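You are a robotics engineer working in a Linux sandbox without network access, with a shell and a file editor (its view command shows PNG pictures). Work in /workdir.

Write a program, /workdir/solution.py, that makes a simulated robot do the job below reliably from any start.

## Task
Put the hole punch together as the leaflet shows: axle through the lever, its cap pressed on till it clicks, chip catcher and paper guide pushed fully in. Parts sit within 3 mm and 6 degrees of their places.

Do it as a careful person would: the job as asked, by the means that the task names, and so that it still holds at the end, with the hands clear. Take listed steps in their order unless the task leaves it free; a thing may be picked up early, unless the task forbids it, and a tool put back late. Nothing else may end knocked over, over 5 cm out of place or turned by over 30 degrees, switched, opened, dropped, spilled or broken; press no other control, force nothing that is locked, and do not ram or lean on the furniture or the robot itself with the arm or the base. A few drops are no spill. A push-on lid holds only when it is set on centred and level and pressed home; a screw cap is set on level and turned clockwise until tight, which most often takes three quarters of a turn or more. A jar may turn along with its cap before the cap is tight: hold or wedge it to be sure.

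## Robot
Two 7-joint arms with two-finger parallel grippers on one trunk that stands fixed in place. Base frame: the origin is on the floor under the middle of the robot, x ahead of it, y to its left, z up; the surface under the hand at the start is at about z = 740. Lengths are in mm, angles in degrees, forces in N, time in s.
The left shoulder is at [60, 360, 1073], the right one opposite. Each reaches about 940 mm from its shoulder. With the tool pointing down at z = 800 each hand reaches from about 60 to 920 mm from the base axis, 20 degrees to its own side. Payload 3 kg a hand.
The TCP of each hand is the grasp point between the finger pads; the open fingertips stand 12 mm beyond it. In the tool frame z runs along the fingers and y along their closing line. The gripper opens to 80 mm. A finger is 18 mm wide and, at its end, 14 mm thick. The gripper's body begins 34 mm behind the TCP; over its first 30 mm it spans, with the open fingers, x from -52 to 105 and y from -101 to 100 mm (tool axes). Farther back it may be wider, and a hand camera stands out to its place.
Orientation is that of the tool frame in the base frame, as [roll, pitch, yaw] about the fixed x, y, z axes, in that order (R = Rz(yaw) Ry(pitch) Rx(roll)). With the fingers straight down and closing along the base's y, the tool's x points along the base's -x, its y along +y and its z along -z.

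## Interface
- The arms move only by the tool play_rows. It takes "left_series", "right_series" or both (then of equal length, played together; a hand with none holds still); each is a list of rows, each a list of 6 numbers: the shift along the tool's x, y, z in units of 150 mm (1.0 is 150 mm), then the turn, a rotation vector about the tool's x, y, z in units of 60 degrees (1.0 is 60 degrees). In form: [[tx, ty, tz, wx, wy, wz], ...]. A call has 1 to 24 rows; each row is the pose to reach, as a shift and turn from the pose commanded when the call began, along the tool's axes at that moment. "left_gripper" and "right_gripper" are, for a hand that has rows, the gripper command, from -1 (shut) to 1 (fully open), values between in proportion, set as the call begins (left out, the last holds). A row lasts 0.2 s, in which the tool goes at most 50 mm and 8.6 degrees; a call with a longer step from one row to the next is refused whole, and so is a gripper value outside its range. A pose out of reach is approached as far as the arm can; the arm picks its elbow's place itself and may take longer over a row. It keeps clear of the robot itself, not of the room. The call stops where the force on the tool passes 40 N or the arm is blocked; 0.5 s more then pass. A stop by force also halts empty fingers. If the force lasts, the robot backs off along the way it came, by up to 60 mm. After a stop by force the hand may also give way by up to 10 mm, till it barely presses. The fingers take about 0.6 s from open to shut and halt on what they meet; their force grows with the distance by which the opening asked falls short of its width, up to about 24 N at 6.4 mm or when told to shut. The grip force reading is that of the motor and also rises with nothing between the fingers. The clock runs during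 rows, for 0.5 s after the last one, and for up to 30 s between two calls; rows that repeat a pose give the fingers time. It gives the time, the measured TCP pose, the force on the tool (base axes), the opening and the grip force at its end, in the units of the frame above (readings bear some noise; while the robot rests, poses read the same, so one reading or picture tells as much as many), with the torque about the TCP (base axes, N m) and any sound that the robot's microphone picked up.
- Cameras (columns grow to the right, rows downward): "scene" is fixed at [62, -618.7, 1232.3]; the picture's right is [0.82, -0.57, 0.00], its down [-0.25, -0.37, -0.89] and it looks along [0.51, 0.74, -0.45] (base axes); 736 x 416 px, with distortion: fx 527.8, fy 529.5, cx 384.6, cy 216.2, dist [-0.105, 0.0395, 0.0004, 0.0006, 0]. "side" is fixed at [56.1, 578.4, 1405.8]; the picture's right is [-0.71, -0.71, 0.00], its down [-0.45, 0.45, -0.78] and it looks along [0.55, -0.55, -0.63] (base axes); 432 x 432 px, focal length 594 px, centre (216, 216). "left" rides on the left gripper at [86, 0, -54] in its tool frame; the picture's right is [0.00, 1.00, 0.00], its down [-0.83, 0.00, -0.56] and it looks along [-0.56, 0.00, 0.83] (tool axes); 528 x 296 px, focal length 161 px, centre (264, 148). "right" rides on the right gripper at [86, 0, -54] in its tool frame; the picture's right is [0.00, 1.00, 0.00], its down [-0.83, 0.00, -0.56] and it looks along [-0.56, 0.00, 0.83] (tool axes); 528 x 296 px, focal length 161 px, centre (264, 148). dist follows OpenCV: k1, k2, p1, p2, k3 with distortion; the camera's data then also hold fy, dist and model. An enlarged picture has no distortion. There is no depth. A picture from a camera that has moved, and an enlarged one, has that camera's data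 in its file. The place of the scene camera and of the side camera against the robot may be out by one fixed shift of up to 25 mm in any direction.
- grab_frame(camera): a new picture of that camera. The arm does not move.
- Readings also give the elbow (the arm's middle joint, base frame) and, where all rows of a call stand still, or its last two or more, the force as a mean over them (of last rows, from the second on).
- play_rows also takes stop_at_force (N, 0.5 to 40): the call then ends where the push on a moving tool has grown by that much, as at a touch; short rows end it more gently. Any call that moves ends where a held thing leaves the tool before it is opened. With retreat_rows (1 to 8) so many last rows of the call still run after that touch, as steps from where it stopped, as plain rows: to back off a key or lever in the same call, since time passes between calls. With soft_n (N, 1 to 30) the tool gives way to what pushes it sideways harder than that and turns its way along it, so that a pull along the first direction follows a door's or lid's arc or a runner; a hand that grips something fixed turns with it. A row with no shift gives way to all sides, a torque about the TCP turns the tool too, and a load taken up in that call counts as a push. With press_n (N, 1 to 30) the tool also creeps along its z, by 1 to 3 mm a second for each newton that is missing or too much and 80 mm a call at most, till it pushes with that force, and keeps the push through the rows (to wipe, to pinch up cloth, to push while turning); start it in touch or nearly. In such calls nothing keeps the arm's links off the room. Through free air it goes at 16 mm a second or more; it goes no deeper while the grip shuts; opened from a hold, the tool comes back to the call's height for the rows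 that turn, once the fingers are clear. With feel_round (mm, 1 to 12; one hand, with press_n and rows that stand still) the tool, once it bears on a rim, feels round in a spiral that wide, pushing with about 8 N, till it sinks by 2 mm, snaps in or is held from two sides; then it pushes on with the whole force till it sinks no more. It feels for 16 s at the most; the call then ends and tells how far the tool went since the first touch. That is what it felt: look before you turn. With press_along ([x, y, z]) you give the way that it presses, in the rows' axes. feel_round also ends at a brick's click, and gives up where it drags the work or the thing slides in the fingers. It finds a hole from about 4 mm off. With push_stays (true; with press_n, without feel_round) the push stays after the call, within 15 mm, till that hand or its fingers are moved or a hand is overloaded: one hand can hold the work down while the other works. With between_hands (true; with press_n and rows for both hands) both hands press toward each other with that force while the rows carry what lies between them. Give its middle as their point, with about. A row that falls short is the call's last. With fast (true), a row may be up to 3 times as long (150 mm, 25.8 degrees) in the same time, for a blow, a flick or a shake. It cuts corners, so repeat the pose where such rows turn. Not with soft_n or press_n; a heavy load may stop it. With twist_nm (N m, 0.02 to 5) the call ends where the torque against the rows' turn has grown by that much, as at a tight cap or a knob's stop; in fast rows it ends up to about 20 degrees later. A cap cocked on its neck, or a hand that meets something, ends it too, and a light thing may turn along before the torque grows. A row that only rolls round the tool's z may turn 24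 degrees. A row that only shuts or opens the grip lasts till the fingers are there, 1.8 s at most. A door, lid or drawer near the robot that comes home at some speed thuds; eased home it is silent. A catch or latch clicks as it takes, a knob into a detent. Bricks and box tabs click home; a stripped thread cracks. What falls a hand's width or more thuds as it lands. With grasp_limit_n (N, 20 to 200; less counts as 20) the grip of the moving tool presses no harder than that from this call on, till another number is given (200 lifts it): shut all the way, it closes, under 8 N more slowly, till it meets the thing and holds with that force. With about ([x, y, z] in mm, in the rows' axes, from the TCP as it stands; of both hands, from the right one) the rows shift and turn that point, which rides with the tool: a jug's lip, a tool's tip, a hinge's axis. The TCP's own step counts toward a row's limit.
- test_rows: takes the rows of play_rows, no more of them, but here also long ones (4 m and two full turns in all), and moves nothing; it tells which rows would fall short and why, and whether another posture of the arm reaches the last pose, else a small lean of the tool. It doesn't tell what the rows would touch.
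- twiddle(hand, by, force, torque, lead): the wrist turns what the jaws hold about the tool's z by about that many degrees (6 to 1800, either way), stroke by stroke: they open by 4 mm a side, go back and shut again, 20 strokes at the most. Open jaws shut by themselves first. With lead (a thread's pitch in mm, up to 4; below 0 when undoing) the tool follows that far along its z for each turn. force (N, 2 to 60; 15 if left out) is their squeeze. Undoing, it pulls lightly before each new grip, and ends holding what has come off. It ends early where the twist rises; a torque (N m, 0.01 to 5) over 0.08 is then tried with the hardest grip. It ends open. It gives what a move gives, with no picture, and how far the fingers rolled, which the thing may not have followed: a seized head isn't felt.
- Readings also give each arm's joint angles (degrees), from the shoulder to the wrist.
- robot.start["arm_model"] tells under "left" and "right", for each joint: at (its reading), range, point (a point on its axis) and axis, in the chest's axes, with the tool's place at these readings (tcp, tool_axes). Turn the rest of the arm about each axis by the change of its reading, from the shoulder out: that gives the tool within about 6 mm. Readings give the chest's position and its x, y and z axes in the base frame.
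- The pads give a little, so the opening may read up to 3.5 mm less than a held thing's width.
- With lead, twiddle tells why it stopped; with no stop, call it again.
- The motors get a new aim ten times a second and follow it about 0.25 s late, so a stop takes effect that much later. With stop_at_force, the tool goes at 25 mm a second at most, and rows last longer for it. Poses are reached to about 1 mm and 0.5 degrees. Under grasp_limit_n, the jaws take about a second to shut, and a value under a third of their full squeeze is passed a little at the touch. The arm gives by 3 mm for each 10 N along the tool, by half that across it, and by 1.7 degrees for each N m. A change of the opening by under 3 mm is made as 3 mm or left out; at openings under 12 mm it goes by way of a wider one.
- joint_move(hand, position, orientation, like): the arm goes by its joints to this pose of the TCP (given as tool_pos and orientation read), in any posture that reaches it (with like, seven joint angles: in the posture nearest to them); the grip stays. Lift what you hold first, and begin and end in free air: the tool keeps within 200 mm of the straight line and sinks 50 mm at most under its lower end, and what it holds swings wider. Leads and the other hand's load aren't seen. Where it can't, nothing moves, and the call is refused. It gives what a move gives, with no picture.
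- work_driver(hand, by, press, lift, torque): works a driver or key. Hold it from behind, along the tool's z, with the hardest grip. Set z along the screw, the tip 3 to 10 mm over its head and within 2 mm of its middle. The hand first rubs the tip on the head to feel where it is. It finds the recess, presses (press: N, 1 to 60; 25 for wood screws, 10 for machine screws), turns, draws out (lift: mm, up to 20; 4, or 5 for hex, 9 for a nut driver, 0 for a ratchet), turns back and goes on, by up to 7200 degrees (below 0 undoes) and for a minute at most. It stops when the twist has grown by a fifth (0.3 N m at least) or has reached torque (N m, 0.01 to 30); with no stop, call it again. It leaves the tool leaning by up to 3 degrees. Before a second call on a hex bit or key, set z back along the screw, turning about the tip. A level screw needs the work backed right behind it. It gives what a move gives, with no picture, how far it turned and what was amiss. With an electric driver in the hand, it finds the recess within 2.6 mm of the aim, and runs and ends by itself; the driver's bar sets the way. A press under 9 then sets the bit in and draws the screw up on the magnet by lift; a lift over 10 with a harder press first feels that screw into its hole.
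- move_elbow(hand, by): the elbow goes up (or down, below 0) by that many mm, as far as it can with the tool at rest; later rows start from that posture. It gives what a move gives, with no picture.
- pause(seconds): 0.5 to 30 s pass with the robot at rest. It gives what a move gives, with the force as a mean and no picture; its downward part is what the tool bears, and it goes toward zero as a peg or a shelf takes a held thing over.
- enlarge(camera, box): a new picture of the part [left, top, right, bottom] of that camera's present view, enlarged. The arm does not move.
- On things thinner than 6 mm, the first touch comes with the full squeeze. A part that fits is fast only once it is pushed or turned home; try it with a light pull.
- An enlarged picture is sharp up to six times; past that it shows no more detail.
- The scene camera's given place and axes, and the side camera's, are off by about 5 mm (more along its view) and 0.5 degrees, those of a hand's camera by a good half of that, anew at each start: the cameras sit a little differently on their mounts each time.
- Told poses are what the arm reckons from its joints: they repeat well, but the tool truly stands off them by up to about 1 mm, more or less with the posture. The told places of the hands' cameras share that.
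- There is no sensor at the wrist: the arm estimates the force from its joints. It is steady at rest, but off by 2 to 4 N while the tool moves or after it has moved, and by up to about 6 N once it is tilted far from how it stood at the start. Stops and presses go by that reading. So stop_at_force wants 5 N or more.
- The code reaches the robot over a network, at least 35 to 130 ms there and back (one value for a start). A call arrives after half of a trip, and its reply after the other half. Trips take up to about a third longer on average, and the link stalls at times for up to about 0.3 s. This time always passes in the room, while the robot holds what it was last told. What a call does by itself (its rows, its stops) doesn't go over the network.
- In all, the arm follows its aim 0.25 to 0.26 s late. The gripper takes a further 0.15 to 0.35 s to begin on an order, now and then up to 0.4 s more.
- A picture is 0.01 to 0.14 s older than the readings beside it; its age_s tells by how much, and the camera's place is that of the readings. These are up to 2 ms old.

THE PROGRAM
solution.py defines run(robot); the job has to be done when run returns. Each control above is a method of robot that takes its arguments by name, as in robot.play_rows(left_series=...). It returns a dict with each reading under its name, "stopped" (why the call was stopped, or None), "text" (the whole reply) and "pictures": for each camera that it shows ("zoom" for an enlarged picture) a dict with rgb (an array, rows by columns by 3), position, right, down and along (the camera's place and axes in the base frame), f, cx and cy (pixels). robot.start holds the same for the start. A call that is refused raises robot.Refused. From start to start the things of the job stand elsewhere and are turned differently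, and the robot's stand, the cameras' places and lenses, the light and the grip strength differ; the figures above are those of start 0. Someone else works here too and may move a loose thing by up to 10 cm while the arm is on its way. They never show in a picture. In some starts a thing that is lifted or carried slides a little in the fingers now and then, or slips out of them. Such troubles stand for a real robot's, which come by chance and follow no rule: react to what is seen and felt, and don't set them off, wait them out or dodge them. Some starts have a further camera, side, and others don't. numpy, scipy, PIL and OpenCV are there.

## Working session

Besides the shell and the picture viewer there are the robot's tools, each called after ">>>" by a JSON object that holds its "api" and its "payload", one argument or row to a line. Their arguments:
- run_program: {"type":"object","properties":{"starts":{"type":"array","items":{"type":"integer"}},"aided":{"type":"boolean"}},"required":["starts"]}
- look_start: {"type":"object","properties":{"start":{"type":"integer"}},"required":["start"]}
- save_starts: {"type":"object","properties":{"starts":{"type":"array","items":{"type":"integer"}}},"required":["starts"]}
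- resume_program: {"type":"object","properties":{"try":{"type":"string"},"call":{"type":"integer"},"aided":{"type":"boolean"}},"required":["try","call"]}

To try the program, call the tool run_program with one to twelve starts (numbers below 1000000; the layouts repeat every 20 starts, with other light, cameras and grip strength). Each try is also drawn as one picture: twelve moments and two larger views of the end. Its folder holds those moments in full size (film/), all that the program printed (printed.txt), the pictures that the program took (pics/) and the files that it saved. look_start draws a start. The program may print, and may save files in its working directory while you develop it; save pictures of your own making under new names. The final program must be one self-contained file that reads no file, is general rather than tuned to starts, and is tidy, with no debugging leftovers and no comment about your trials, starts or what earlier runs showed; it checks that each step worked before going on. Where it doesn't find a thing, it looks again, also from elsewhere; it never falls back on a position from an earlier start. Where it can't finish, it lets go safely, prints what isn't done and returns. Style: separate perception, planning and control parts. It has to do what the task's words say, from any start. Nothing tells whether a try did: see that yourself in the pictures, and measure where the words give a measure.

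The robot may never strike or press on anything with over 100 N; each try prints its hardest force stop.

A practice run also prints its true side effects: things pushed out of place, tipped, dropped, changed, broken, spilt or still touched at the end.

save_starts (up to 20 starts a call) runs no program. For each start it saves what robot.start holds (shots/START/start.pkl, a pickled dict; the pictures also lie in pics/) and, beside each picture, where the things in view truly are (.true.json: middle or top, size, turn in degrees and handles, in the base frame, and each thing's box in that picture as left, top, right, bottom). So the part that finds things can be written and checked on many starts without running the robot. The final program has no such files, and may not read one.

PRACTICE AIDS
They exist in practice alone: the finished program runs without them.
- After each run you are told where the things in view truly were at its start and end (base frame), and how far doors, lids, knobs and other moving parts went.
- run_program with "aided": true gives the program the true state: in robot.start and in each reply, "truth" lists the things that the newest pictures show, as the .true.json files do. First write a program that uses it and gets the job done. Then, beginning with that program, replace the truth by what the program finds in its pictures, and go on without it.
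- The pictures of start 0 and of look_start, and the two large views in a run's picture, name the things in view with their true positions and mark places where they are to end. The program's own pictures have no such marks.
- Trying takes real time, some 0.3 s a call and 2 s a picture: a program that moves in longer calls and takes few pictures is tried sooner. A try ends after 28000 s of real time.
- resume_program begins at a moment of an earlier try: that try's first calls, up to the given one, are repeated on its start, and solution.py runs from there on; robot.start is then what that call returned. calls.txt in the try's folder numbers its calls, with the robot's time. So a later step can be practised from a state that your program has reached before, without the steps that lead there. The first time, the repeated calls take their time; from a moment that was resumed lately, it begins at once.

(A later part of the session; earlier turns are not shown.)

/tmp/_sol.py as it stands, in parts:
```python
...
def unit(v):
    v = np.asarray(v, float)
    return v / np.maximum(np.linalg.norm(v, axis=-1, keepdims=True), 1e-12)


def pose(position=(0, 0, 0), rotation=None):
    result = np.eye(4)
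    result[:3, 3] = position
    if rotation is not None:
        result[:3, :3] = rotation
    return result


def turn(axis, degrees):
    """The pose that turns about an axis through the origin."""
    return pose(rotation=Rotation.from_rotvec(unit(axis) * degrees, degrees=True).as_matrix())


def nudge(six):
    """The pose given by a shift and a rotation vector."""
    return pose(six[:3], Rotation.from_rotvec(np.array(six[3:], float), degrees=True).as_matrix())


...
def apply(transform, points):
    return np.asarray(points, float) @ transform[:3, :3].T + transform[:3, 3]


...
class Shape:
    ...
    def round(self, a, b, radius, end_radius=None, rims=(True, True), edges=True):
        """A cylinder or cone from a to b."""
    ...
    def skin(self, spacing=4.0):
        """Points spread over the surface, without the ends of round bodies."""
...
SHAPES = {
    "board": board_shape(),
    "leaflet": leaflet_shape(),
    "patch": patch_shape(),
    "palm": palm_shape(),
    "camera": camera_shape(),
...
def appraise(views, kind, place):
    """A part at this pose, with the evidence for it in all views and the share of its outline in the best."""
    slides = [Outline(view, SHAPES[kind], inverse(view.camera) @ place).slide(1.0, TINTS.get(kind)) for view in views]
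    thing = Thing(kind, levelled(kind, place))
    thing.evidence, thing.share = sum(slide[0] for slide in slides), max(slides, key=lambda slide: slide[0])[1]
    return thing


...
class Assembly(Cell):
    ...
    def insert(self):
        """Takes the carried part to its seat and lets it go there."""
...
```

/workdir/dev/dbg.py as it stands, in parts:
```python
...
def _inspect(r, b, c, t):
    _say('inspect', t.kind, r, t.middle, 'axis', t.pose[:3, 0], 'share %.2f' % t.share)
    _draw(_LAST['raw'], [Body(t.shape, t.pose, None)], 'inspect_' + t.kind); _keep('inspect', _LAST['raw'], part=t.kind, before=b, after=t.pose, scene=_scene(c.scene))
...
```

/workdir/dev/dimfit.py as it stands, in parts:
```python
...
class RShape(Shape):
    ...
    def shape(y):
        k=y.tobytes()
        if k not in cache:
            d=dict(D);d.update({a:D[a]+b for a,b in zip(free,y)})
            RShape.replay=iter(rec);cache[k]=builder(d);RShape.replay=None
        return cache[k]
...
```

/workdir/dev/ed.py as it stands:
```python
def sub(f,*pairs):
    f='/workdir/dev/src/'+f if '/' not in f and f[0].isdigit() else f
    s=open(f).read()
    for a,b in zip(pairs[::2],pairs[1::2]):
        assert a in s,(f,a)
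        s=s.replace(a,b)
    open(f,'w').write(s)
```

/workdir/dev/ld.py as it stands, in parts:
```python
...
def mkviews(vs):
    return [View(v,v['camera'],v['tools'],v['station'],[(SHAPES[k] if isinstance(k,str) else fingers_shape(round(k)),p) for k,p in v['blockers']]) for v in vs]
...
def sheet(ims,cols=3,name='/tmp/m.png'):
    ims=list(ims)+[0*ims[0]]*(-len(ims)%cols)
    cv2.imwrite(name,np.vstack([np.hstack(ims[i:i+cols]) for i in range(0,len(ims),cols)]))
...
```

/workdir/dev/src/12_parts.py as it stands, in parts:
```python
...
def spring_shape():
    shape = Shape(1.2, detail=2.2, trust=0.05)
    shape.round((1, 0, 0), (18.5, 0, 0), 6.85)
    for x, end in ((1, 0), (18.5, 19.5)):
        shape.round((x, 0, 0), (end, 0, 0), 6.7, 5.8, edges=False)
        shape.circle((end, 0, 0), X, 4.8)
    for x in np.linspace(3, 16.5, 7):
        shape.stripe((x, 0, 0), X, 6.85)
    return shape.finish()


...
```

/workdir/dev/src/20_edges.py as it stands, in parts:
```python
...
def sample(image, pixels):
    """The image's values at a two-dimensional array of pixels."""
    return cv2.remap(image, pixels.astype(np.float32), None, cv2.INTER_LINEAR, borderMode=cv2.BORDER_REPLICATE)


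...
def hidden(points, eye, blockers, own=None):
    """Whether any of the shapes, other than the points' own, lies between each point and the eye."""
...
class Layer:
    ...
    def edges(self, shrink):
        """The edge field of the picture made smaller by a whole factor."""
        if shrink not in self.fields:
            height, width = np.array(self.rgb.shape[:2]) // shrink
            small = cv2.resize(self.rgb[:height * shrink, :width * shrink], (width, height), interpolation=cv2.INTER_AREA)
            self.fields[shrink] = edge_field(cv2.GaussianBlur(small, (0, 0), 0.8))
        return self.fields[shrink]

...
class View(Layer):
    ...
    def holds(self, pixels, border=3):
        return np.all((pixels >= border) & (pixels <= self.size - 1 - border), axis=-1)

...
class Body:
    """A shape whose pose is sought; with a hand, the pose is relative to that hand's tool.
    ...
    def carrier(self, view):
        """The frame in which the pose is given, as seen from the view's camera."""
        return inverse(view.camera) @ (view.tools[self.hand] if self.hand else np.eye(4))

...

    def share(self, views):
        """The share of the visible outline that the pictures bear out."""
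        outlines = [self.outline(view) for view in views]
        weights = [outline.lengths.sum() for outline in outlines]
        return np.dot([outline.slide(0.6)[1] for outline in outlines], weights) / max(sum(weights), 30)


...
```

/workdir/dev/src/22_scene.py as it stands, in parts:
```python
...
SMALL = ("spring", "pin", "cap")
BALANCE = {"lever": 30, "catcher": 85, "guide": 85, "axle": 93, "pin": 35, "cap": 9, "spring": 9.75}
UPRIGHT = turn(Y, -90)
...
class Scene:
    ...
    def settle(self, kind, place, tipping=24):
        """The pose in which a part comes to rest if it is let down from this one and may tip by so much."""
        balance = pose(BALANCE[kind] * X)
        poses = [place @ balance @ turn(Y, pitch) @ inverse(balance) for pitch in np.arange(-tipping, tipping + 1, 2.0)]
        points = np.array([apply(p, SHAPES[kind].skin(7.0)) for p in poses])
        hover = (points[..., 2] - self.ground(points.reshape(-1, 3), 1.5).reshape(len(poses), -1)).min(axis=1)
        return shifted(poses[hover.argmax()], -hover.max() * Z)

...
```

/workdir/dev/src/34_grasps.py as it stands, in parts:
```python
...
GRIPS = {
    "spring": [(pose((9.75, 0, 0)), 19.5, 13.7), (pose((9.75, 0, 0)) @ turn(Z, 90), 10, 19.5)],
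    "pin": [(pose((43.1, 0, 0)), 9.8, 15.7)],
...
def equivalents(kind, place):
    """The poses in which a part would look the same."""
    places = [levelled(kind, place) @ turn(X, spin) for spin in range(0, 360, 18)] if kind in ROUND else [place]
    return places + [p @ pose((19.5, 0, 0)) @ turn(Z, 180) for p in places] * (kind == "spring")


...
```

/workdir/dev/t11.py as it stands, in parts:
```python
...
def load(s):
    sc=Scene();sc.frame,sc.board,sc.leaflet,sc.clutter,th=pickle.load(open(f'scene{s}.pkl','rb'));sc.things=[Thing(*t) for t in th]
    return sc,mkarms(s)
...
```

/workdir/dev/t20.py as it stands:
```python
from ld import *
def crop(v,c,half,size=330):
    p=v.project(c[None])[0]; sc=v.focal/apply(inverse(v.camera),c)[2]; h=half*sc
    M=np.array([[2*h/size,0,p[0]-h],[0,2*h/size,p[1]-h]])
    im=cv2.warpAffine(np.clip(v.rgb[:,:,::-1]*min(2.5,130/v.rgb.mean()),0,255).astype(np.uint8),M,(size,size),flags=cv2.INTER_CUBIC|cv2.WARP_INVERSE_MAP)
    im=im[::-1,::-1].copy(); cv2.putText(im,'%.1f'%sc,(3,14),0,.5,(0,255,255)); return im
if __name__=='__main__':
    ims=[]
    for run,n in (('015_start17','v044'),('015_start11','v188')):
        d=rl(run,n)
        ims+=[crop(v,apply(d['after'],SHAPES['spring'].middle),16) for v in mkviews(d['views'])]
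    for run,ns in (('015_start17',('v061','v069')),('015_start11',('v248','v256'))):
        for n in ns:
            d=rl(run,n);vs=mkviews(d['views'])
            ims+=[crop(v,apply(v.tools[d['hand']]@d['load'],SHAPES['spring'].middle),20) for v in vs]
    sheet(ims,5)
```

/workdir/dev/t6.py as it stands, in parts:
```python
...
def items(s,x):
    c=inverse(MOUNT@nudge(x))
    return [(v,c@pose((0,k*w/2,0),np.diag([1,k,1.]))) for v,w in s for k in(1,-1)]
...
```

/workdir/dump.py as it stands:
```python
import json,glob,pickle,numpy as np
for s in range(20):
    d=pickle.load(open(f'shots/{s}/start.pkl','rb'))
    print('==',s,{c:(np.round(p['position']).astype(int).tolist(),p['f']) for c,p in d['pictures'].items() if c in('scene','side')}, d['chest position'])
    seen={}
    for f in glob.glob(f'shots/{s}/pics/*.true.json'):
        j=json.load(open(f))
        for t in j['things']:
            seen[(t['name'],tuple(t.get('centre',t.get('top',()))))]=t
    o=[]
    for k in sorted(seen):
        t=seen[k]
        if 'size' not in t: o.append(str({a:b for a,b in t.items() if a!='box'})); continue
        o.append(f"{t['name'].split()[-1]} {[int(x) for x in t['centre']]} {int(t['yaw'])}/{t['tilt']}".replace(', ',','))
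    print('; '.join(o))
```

View /tmp/m.png

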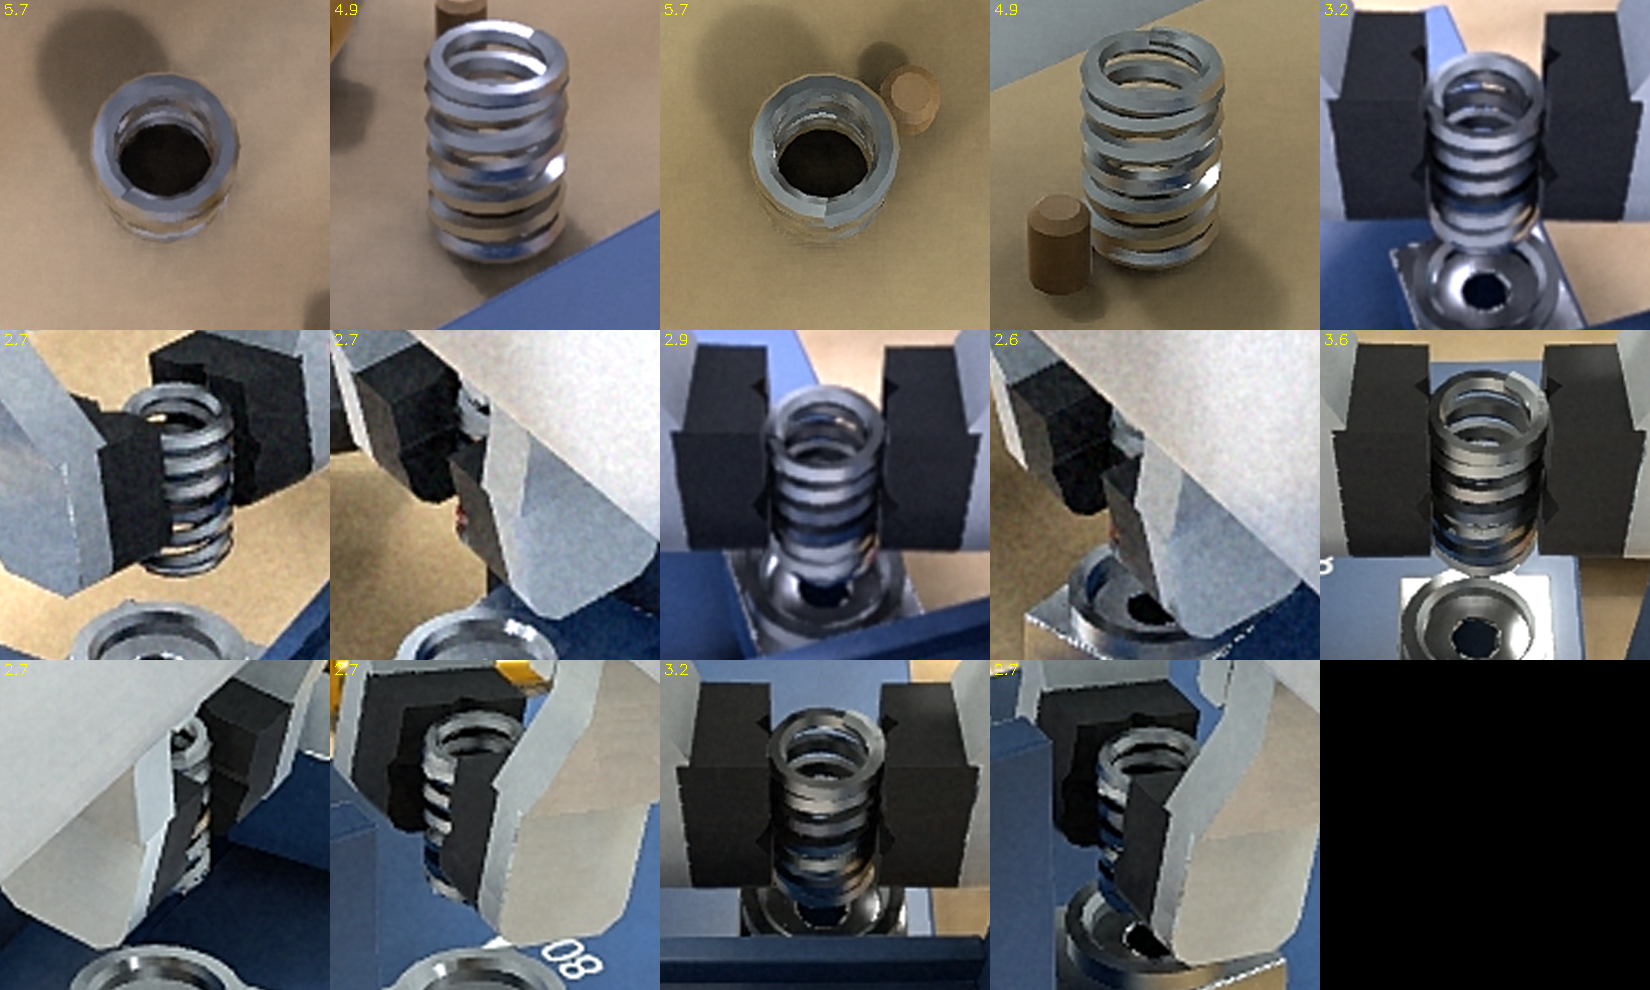

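```bash
cd /workdir/dev; cat > t21.py <<'EOF'
from t20 import *
ims=[]
for run in ('015_start17','015_start11','015_start2','014_start1','014_start11'):
    for f in sorted(glob.glob(f'../runs/{run}/v*_inspect.pkl')):
        d=pickle.load(open(f,'rb'))
        if d['part']!='spring': continue
        for v in mkviews(d['views']):
            c=apply(d['after'],SHAPES['spring'].middle); ray=unit(c-v.camera[:3,3])
            a=abs(ray@d['after'][:3,0])
            ims.append((a,f,crop(v,c,13,400)))
ims.sort(key=lambda t:t[0])
print(len(ims),[(round(a,2),f[8:]) for a,f,_ in ims[:12]])
sheet([t[2] for t in ims[:12]],4)
EOF
python3 t21.py
```

```text
132 [(np.float64(0.01), '015_start11/v504_inspect.pkl'), (np.float64(0.01), '014_start1/v305_inspect.pkl'), (np.float64(0.01), '014_start1/v125_inspect.pkl'), (np.float64(0.03), '014_start1/v280_inspect.pkl'), (np.float64(0.04), '015_start17/v252_inspect.pkl'), (np.float64(0.04), '015_start2/v286_inspect.pkl'), (np.float64(0.05), '014_start1/v326_inspect.pkl'), (np.float64(0.09), '015_start11/v751_inspect.pkl'), (np.float64(0.09), '015_start11/v504_inspect.pkl'), (np.float64(0.11), '015_start11/v310_inspect.pkl'), (np.float64(0.12), '014_start1/v434_inspect.pkl'), (np.float64(0.14), '014_start1/v164_inspect.pkl')]
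```

View /tmp/m.png

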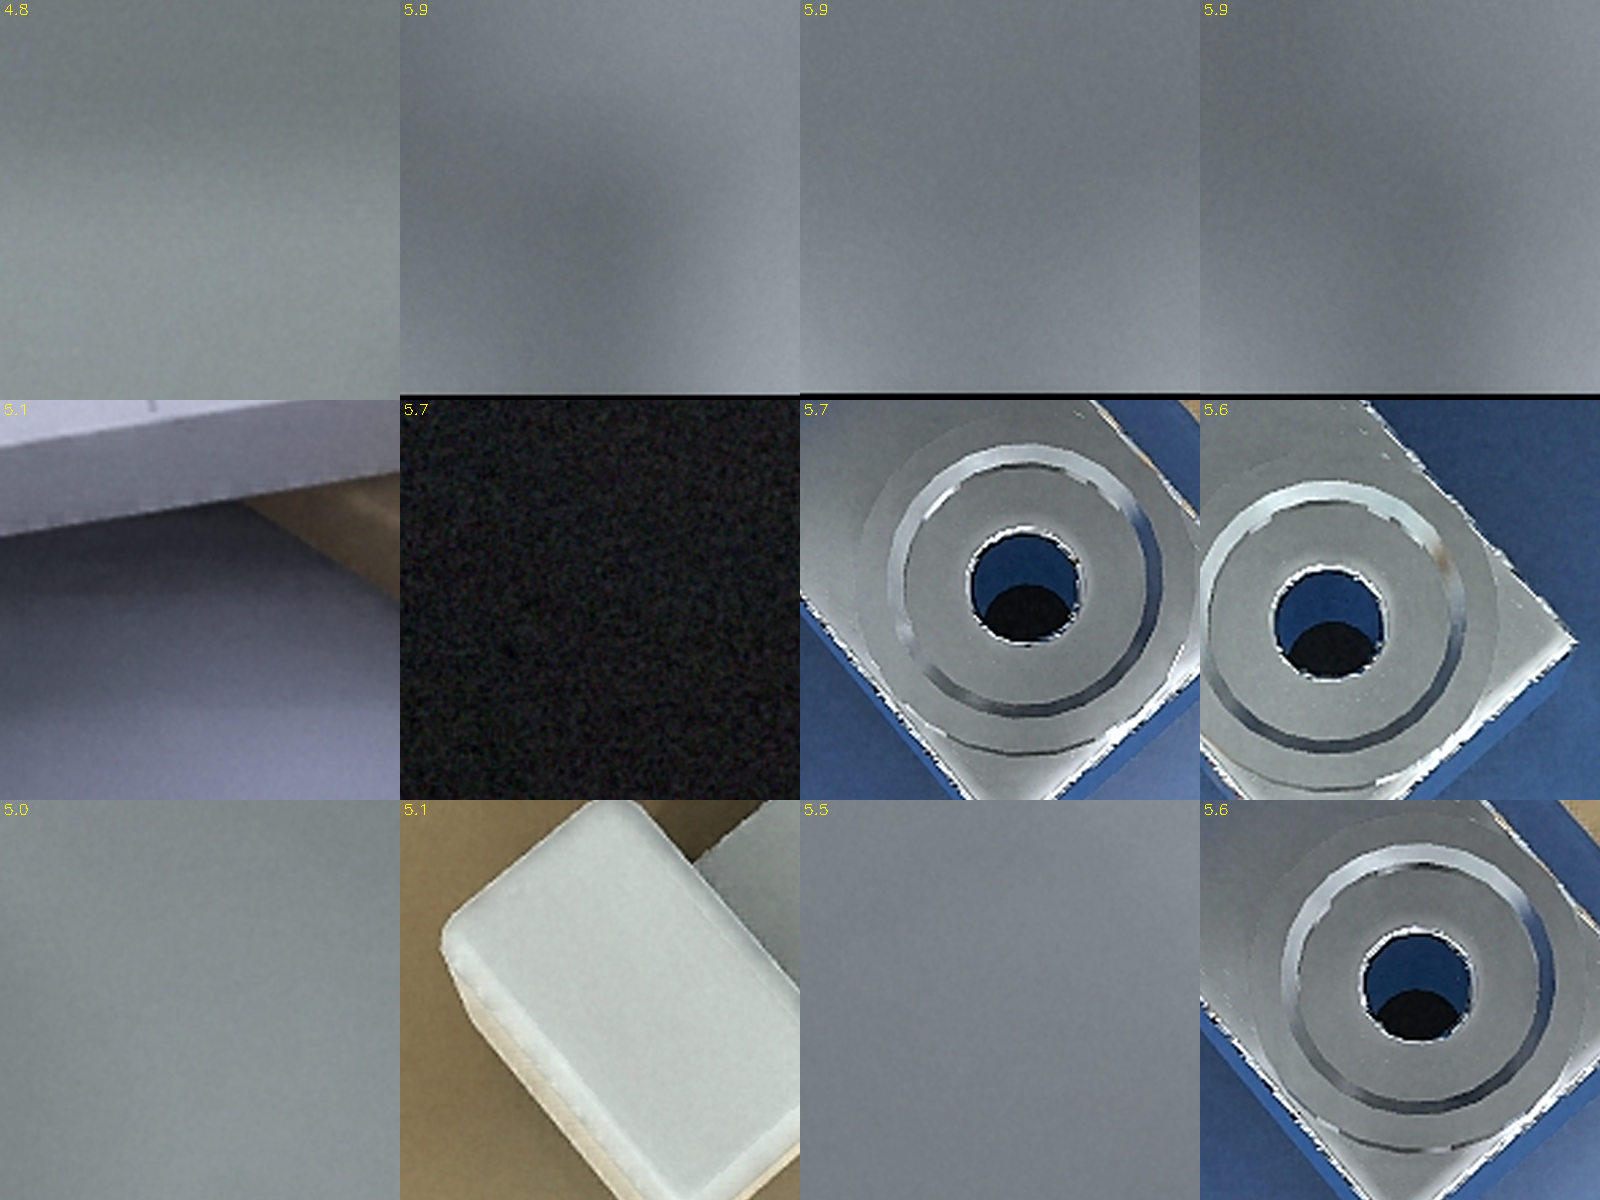

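```bash
cd /workdir/dev; cat > t21.py <<'EOF'
from t20 import *
ims=[];good=[]
for f in sorted(glob.glob(f'../runs/01[345]*/v*_inspect.pkl')):
    d=pickle.load(open(f,'rb'))
    if d['part']!='spring': continue
    vs=mkviews(d['views']); sh=appraise(vs,'spring',d['after']).share
    if sh<0.33: continue
    good.append(f)
    for v in vs:
        c=apply(d['after'],SHAPES['spring'].middle); ray=unit(c-v.camera[:3,3])
        a=abs(ray@d['after'][:3,0])
        ims.append((a,f,crop(v,c,13,400)))
ims.sort(key=lambda t:t[0])
pickle.dump(good,open('goodsprings.pkl','wb'))
print(len(ims),[(float(round(a,2)),f[8:-12]) for a,f,_ in ims[:12]])
sheet([t[2] for t in ims[:12]],4)
EOF
python3 t21.py
```

```text
42 [(0.28, '015_start11/v820'), (0.58, '015_start17/v208'), (0.58, '015_start11/v232'), (0.58, '014_start11/v045'), (0.58, '014_start17/v044'), (0.58, '014_start17/v086'), (0.58, '015_start17/v044'), (0.58, '015_start17/v157'), (0.59, '015_start17/v106'), (0.59, '014_start1/v083'), (0.59, '015_start2/v044'), (0.6, '014_start2/v044')]
```

View /tmp/m.png

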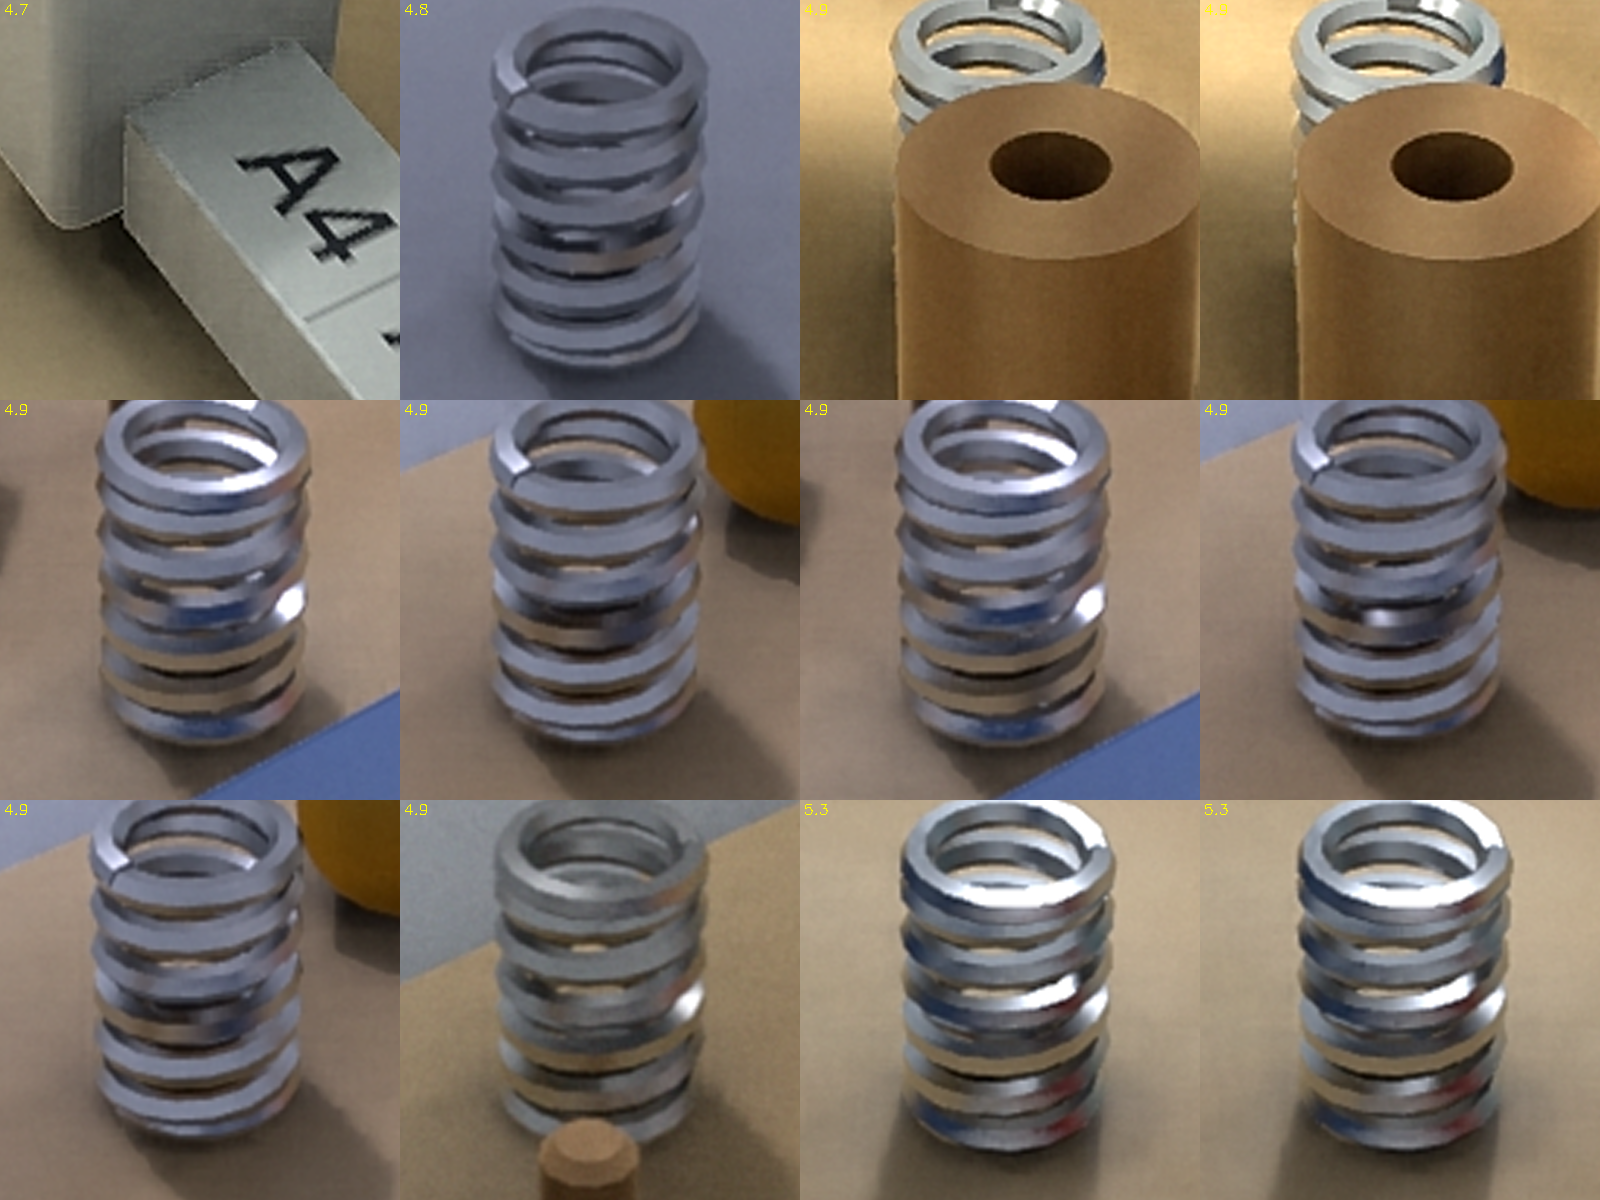

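```bash
cd /workdir/dev; cat t11.py | head -40; cat dump.py | head -20; python3 - <<'EOF'
import json,glob,numpy as np
for s in range(20):
    T={}
    for f in glob.glob(f'/workdir/shots/{s}/pics/*.true.json'):
        j=json.load(open(f)); 
        for t in (j if isinstance(j,list) else j.get('things',j)):
            T.setdefault(t['name'],t)
    F=np.array(T['punch frame']['middle'])
    print(s,F[:2],*[(k.split()[1],(np.array(T[k]['middle'])-F)[:2].round().tolist(),round(T[k]['turn'])) for k in ('paper guide','chip catcher','punch lever') if k in T])
print(T['return spring'],T['paper guide'])
EOF
```

```text
from ld import *
import time,sys
class A:
    def __init__(s,st,h):
        s.hand=h;s.side=1 if h=='left' else -1;s.kinematics=Kinematics(st,h);s.load=None;s.opening=30
        s.tool=hand_pose((430,s.side*440,1100),-s.side*25,-15);s.parked=s.angles=s.kinematics.postures(s.tool[None])[0][0]
def desc(T):
    l,y=lean_and_yaw(T);z=T[:3,2];return 'lean%2.0f@%4.0f yaw%4.0f cam%s'%(np.linalg.norm(l),np.degrees(np.arctan2(z[1],z[0])),y,'low' if T[2,0]<-.01 else 'high')
def mkarms(s):
    st=pickle.load(open(f'../shots/{s%20}/start.pkl','rb'));arms=[A(st,'left'),A(st,'right')];arms[0].other,arms[1].other=arms[1],arms[0];return arms
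def load(s):
    sc=Scene();sc.frame,sc.board,sc.leaflet,sc.clutter,th=pickle.load(open(f'scene{s}.pkl','rb'));sc.things=[Thing(*t) for t in th]
    return sc,mkarms(s)
def legs(sc,arms,th):
    kind=th.kind;seats=[q for q in SEATS[kind] if not any(q is t.seat for t in sc.fitted(kind))]
    th.pose=sc.snap(kind,th.pose)
    for leg in range(3):
        t0=time.time();p=plan_transfer(sc,arms,th,seats)
        if p is None: print(kind,'NO PLAN',th.middle-sc.frame[:3,3],th.pose[:3,0]);break
        print('%-7s %-5s %.1f'%(kind,p.arm.hand,p.cost),np.round(th.middle-sc.frame[:3,3]),'ax%.1f'%th.pose[2,0],'|',desc(p.origin@p.grasp),'|',desc(p.goal@p.grasp),'| g',p.grasp[:3,3],'short %d'%p.short if p.seat else 'STAGE %s'%np.round(p.goal[:3,3]),'%.0fs'%(time.time()-t0))
        th.pose=p.goal
        if p.seat: break
    th.seat=(p.seat if p and p.seat else seats[0]);sc.move_frame(sc.frame)
if __name__=='__main__':
  for s in map(int,sys.argv[1:]):
    sc,arms=load(s);print('==',s,sc.frame[:3,3])
    for kind in 'spring spring pin pin lever axle cap catcher guide'.split():
        if sc.loose(kind): legs(sc,arms,sc.loose(kind)[0])cat: dump.py: No such file or directory
Traceback (most recent call last):
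  File "<stdin>", line 8, in <module>
KeyError: 'middle'
```

```bash
cd /workdir; ls . dev shots/0 shots/0/pics; head -c 900 shots/0/pics/000_scene.true.json; ls runs | head -30
```

```text
.:
dev
dump.py
pics
runs
shots
solution.py
start0

dev:
base0.py
build.py
cam.py
dbg.py
dimfit.py
ed.py
goodsprings.pkl
ld.py
lib.py
mk.py
mkdata.py
mock.py
mont.py
p1.py
p2.py
parts_dev.py
scene22.pkl
scene23.pkl
scene25.pkl
scene26.pkl
scene32.pkl
scene34.pkl
scene35.pkl
scene36.pkl
scene37.pkl
scene38.pkl
show.py
src
src_bak1
src_bak2
src_bak3
survey.pkl
t1.py
t10.py
t11.py
t12.py
t13.py
t14.py
t15.py
t2.py
t20.py
t21.py
t3.py
t4.py
t5.py
t6.py
t7.py
t8.py
t9.py

shots/0:
pics
start.pkl

shots/0/pics:
000_left.json
000_left.png
000_left.true.json
000_right.json
000_right.png
000_right.true.json
000_scene.json
000_scene.png
000_scene.true.json
000_side.json
000_side.png
000_side.true.json
{"time_s": 0.0, "things": [{"name": "return spring", "centre": [458.0, 116.0, 750.0], "size": [14.0, 14.0, 20.0], "yaw": 160.0, "tilt": 0, "foot_top_z": [740.0, 760.0], "box": [324, 238, 332, 250]}, {"name": "punch pin", "centre": [652.0, 136.0, 754.0], "size": [16.0, 16.0, 48.0], "yaw": 15.0, "tilt": 82, "foot_top_z": [740.0, 768.0], "box": [399, 207, 416, 214]}, {"name": "return spring", "centre": [654.0, -55.0, 758.0], "size": [14.0, 14.0, 20.0], "yaw": 86.0, "tilt": 0, "foot_top_z": [748.0, 768.0], "box": [470, 241, 479, 255]}, {"name": "punch pin", "centre": [536.0, -151.0, 754.0], "size": [16.0, 16.0, 48.0], "yaw": 166.0, "tilt": 82, "foot_top_z": [741.0, 766.0], "box": [450, 286, 470, 312]}, {"name": "punch lever", "centre": [660.0, 237.0, 771.0], "size": [108.0, 153.0, 45.0], "yaw": -180.0, "tilt": 0, "foot_top_z": [748.0, 793.0], "box": [357, 164, 425, 214]}, {"name": "lever axl002_start1
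003_start0
004_start0
005_start0
006_start0
007_start0
008_start0
009_start22
009_start23
009_start25
009_start26
009_start32
009_start34
009_start35
009_start36
009_start37
009_start38
010_start5
011_start1
012_start1
012_start11
012_start17
012_start2
013_start1
013_start11
013_start17
013_start2
014_start1
014_start11
014_start17
```

```bash
cd /workdir/dev; python3 - <<'EOF'
import json,glob,numpy as np
for s in range(20):
    T={}
    for f in glob.glob(f'/workdir/shots/{s}/pics/*.true.json'):
        for t in json.load(open(f))['things']:
            L=T.setdefault(t['name'],[])
            if not any(x['centre']==t['centre'] for x in L): L.append(t)
    F=np.array(T['punch frame'][0]['centre'])*(1,1,0)+(0,0,748)
    print(s,F[:2],*['%s%s y%d t%d'%(k.split()[1][:5],(np.array(t['centre'])-F).round().astype(int).tolist(),t['yaw'],t['tilt']) for k in ('paper guide','chip catcher','punch lever','return spring') for t in T.get(k,[])])
print({k:v[0]['size'] for k,v in T.items()})
EOF
```

```text
0 [630.  35.] guide[-155, 261, 15] y10 t7 catch[-206, -230, 10] y-166 t4 lever[30, 202, 23] y-180 t0 sprin[-172, 81, 2] y160 t0 sprin[24, -90, 10] y86 t0
1 [680.  35.] guide[-140, 292, 14] y-152 t11 catch[-68, -198, 13] y-7 t0 lever[30, 202, 23] y-180 t0 sprin[-97, 51, 10] y28 t0 sprin[-141, 38, 10] y50 t0
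2 [630.  35.] guide[-126, 271, 14] y-28 t0 catch[-166, -175, 12] y-100 t16 lever[30, 201, 23] y-180 t0 sprin[40, 95, 10] y-89 t0 sprin[-40, 98, 10] y90 t0
3 [730. -15.] guide[-177, 267, 6] y-112 t0 catch[-11, -361, 5] y-25 t0 lever[3, 210, 12] y-38 t11 sprin[-174, 29, -1] y-90 t90 sprin[-136, 89, 10] y41 t0
4 [680. -15.] guide[-176, 202, 13] y-4 t5 catch[-177, -250, 9] y87 t18 lever[30, 202, 23] y-180 t0 sprin[-151, -15, 10] y-38 t0 sprin[10, 102, 10] y-172 t0
5 [630.  35.] guide[-103, 195, 14] y-105 t0 catch[-34, -363, 5] y52 t0 lever[30, 227, 12] y-54 t12 sprin[111, 85, 2] y125 t0 sprin[23, -245, 10] y-22 t0
6 [680. 135.] guide[-158, 253, 14] y-151 t0 catch[-215, -43, 5] y-86 t0 lever[30, 202, 23] y-180 t0 sprin[117, -7, -1] y92 t90 sprin[-171, 18, 2] y-175 t0
7 [680.  35.] guide[-120, 197, 14] y-90 t0 catch[-236, -53, 5] y-34 t0 lever[11, 217, 23] y-51 t0 sprin[-177, 59, -1] y92 t90 sprin[-175, 133, -1] y-90 t90
8 [630.  85.] guide[-110, 313, 6] y173 t0 catch[-256, -106, 5] y-156 t0 lever[30, 202, 23] y-180 t0 sprin[30, 102, 10] y-174 t0 sprin[-179, 149, -1] y92 t90
9 [630.  35.] guide[-167, 247, 14] y165 t0 catch[-278, -70, 5] y113 t0 lever[17, 218, 12] y-41 t11 sprin[15, 99, 10] y3 t0 sprin[-172, 77, 2] y8 t0
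10 [730. -15.] guide[-123, 243, 14] y144 t0 catch[-283, -28, 5] y-89 t0 lever[30, 201, 23] y-180 t0 sprin[-9, 86, 10] y11 t0 sprin[-84, 157, 10] y-81 t0
11 [630. -15.] guide[-119, 197, 14] y-169 t0 catch[9, -242, 13] y84 t0 lever[50, 203, 12] y-9 t11 sprin[-130, 39, 10] y141 t0 sprin[-120, -8, 10] y44 t0
12 [630. -65.] guide[-184, 189, 11] y-58 t4 catch[-250, -131, 5] y-89 t0 lever[2, 169, 23] y68 t0 sprin[-176, 4, -1] y86 t90 sprin[-158, 52, 10] y89 t0
13 [730.  35.] guide[-170, 220, 12] y-108 t13 catch[-194, -241, 10] y-161 t5 lever[44, 191, 13] y-28 t10 sprin[-179, 21, -1] y-92 t90 sprin[-130, 59, 10] y-118 t0
14 [630. 135.] guide[-144, 278, 14] y-172 t0 catch[-66, -360, 5] y81 t0 lever[30, 202, 23] y-180 t0 sprin[-83, 150, 10] y-74 t0 sprin[-115, 71, 10] y39 t0
15 [630. 135.] guide[-177, 202, 12] y58 t6 catch[-200, -132, 10] y-31 t5 lever[13, 245, 12] y92 t12 sprin[-22, 137, 10] y-78 t0 sprin[-89, 110, 10] y83 t0
16 [680.  35.] guide[-147, 264, 14] y103 t0 catch[-147, -312, 10] y146 t21 lever[38, 183, 23] y-21 t0 sprin[-103, 84, 10] y161 t0 sprin[-65, 130, 10] y-81 t0
17 [630.  35.] guide[-160, 200, 14] y-43 t8 catch[-90, -123, 13] y-165 t0 lever[35, 173, 23] y29 t0 sprin[-103, 58, 10] y101 t0 sprin[-130, 28, 10] y-90 t0
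18 [680. -15.] guide[-176, 286, 14] y-171 t0 catch[-261, -53, 5] y-71 t0 lever[5, 250, 12] y-93 t12 sprin[-79, 130, 10] y-173 t0 sprin[96, 12, 10] y75 t0
19 [730.  35.] guide[-138, 216, 14] y162 t0 catch[-194, -307, 5] y148 t0 lever[30, 202, 23] y-180 t0 sprin[-62, 148, 10] y9 t0 sprin[-171, 37, 2] y170 t0Traceback (most recent call last):
  File "<stdin>", line 10, in <module>
KeyError: 'size'
```

```bash
cd /workdir/dev; cat > /tmp/e3.py <<'EOF'
import sys; sys.path.insert(0,'/workdir/dev')
from ed import sub
sub('22_scene.py','''apply(p, SHAPES[kind].skin(7.0)) for p in poses''','''apply(p, np.vstack([SHAPES[kind].corners, SHAPES[kind].skin(7.0)])) for p in poses''','"spring": 9.75}','"spring": 10}')
sub('12_parts.py','''    shape.round((1, 0, 0), (18.5, 0, 0), 6.85)
    for x, end in ((1, 0), (18.5, 19.5)):''','''    shape.round((1, 0, 0), (19, 0, 0), 6.85)
    for x, end in ((1, 0), (19, 20)):''','np.linspace(3, 16.5, 7)','np.linspace(3, 17, 7)')
sub('34_grasps.py','''[(pose((9.75, 0, 0)), 19.5, 13.7), (pose((9.75, 0, 0)) @ turn(Z, 90), 10, 19.5)]''','''[(pose((10, 0, 0)), 20, 13.7), (pose((10, 0, 0)) @ turn(Z, 90), 10, 20)]''','pose((19.5, 0, 0)) @ turn(Z, 180)','pose((20, 0, 0)) @ turn(Z, 180)')
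sub('20_edges.py','''    def share(self, views):''','''    def likeness(self, first, second):
        """How alike (up to 1) the edges on the body are in two pictures from about the same place against it."""
        fields = []
        for view in (first, second):
            local = apply(self.carrier(view) @ self.pose, self.shape.skin(max(1.0, self.shape.extent / 40)))
            shrink = max(1, round(view.focal / np.median(local[:, 2]) / 3))
            pixels, field = view.pixels(local), view.edges(shrink)
            seen = view.holds(pixels) & ~hidden(apply(view.camera, local), view.camera[:3, 3], view.blockers, self.shape)
            values = sample(np.dstack([field.real, field.imag]), (pixels[None] + 0.5) / shrink - 0.5)[0]
            fields.append(np.where(seen[:, None], values, np.nan))
        a, b = (field[np.isfinite(sum(fields)[:, 0])].ravel() for field in fields)
        return a @ b / np.sqrt((a @ a + 1) * (b @ b + 1))

    def share(self, views):''')
EOF
python3 /tmp/e3.py; cat > t22.py <<'EOF'
from ld import *
import re
for run in sorted(glob.glob('../runs/01[45]*')):
    prev=None
    for f in sorted(glob.glob(run+'/v*_measure.pkl')):
        d=pickle.load(open(f,'rb'));vs=mkviews(d['views']);n=int(re.findall(r'v(\d+)_',f)[-1])
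        if prev and n-prev[0]<16:
            b=Body(SHAPES[d['part']],d['load'],None,d['hand']);out=[]
            for six in ((0,0,0,0,0,0),(1,0,0,0,0,0),(0,0,1,0,0,0),(2,0,0,0,0,0),(0,0,3,0,0,0),(0,0,4.5,0,0,0),(0,0,0,0,2,0),(0,0,0,0,6,0)):
                v=copy.copy(vs[0]);v.tools=dict(v.tools);v.tools[d['hand']]=v.tools[d['hand']]@nudge(np.array(six,float))
                out.append(b.likeness(prev[1],v))
            print(run[8:],n,d['part'],np.array(out))
        prev=n,vs[0]
EOF
export OMP_NUM_THREADS=1 OPENBLAS_NUM_THREADS=1; python3 t22.py
```

```text
014_start1 106 spring [0.76 0.5  0.37 0.27 0.25 0.37 0.71 0.53]
014_start11 148 spring [0.86 0.65 0.57 0.49 0.47 0.39 0.81 0.67]
014_start11 190 spring [0.86 0.54 0.46 0.43 0.41 0.47 0.8  0.62]
014_start11 255 pin [0.58 0.37 0.24 0.13 0.1  0.09 0.36 0.23]
014_start11 263 pin [0.8  0.61 0.49 0.28 0.15 0.15 0.72 0.37]
014_start17 69 spring [0.73 0.55 0.48 0.42 0.46 0.37 0.68 0.56]
014_start17 111 spring [0.83 0.6  0.52 0.45 0.46 0.35 0.76 0.6 ]
014_start17 152 pin [0.91 0.88 0.86 0.8  0.74 0.65 0.92 0.86]
014_start17 160 pin [0.89 0.83 0.8  0.75 0.63 0.52 0.9  0.67]
014_start17 204 pin [0.82 0.69 0.58 0.4  0.18 0.2  0.64 0.39]
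014_start17 212 pin [0.94 0.75 0.64 0.44 0.15 0.13 0.8  0.39]
014_start2 69 spring [0.75 0.58 0.52 0.49 0.46 0.34 0.71 0.59]
014_start2 112 spring [0.74 0.49 0.44 0.4  0.48 0.35 0.69 0.54]
014_start2 206 pin [0.9  0.82 0.78 0.73 0.69 0.63 0.87 0.74]
014_start2 210 pin [0.89 0.81 0.76 0.71 0.63 0.58 0.87 0.68]
014_start2 298 pin [0.76 0.68 0.55 0.48 0.22 0.16 0.56 0.33]
014_start2 306 pin [0.94 0.78 0.61 0.49 0.26 0.24 0.78 0.63]
015_start11 71 catcher [0.95 0.92 0.9  0.89 0.74 0.62 0.87 0.73]
015_start11 80 catcher [0.97 0.94 0.9  0.88 0.74 0.61 0.89 0.74]
015_start11 154 guide [0.93 0.84 0.76 0.75 0.52 0.42 0.73 0.39]
015_start11 163 guide [0.93 0.87 0.77 0.75 0.57 0.45 0.74 0.36]
015_start11 214 spring [0.84 0.65 0.56 0.51 0.55 0.44 0.78 0.66]
015_start11 256 spring [0.74 0.52 0.47 0.46 0.41 0.32 0.68 0.54]
015_start17 69 spring [0.82 0.56 0.49 0.42 0.5  0.38 0.75 0.6 ]
015_start17 233 spring [0.85 0.56 0.48 0.42 0.4  0.45 0.8  0.62]
015_start2 70 spring [0.76 0.56 0.49 0.46 0.51 0.37 0.72 0.59]
015_start2 131 spring [0.69 0.54 0.48 0.41 0.41 0.4  0.65 0.52]
```

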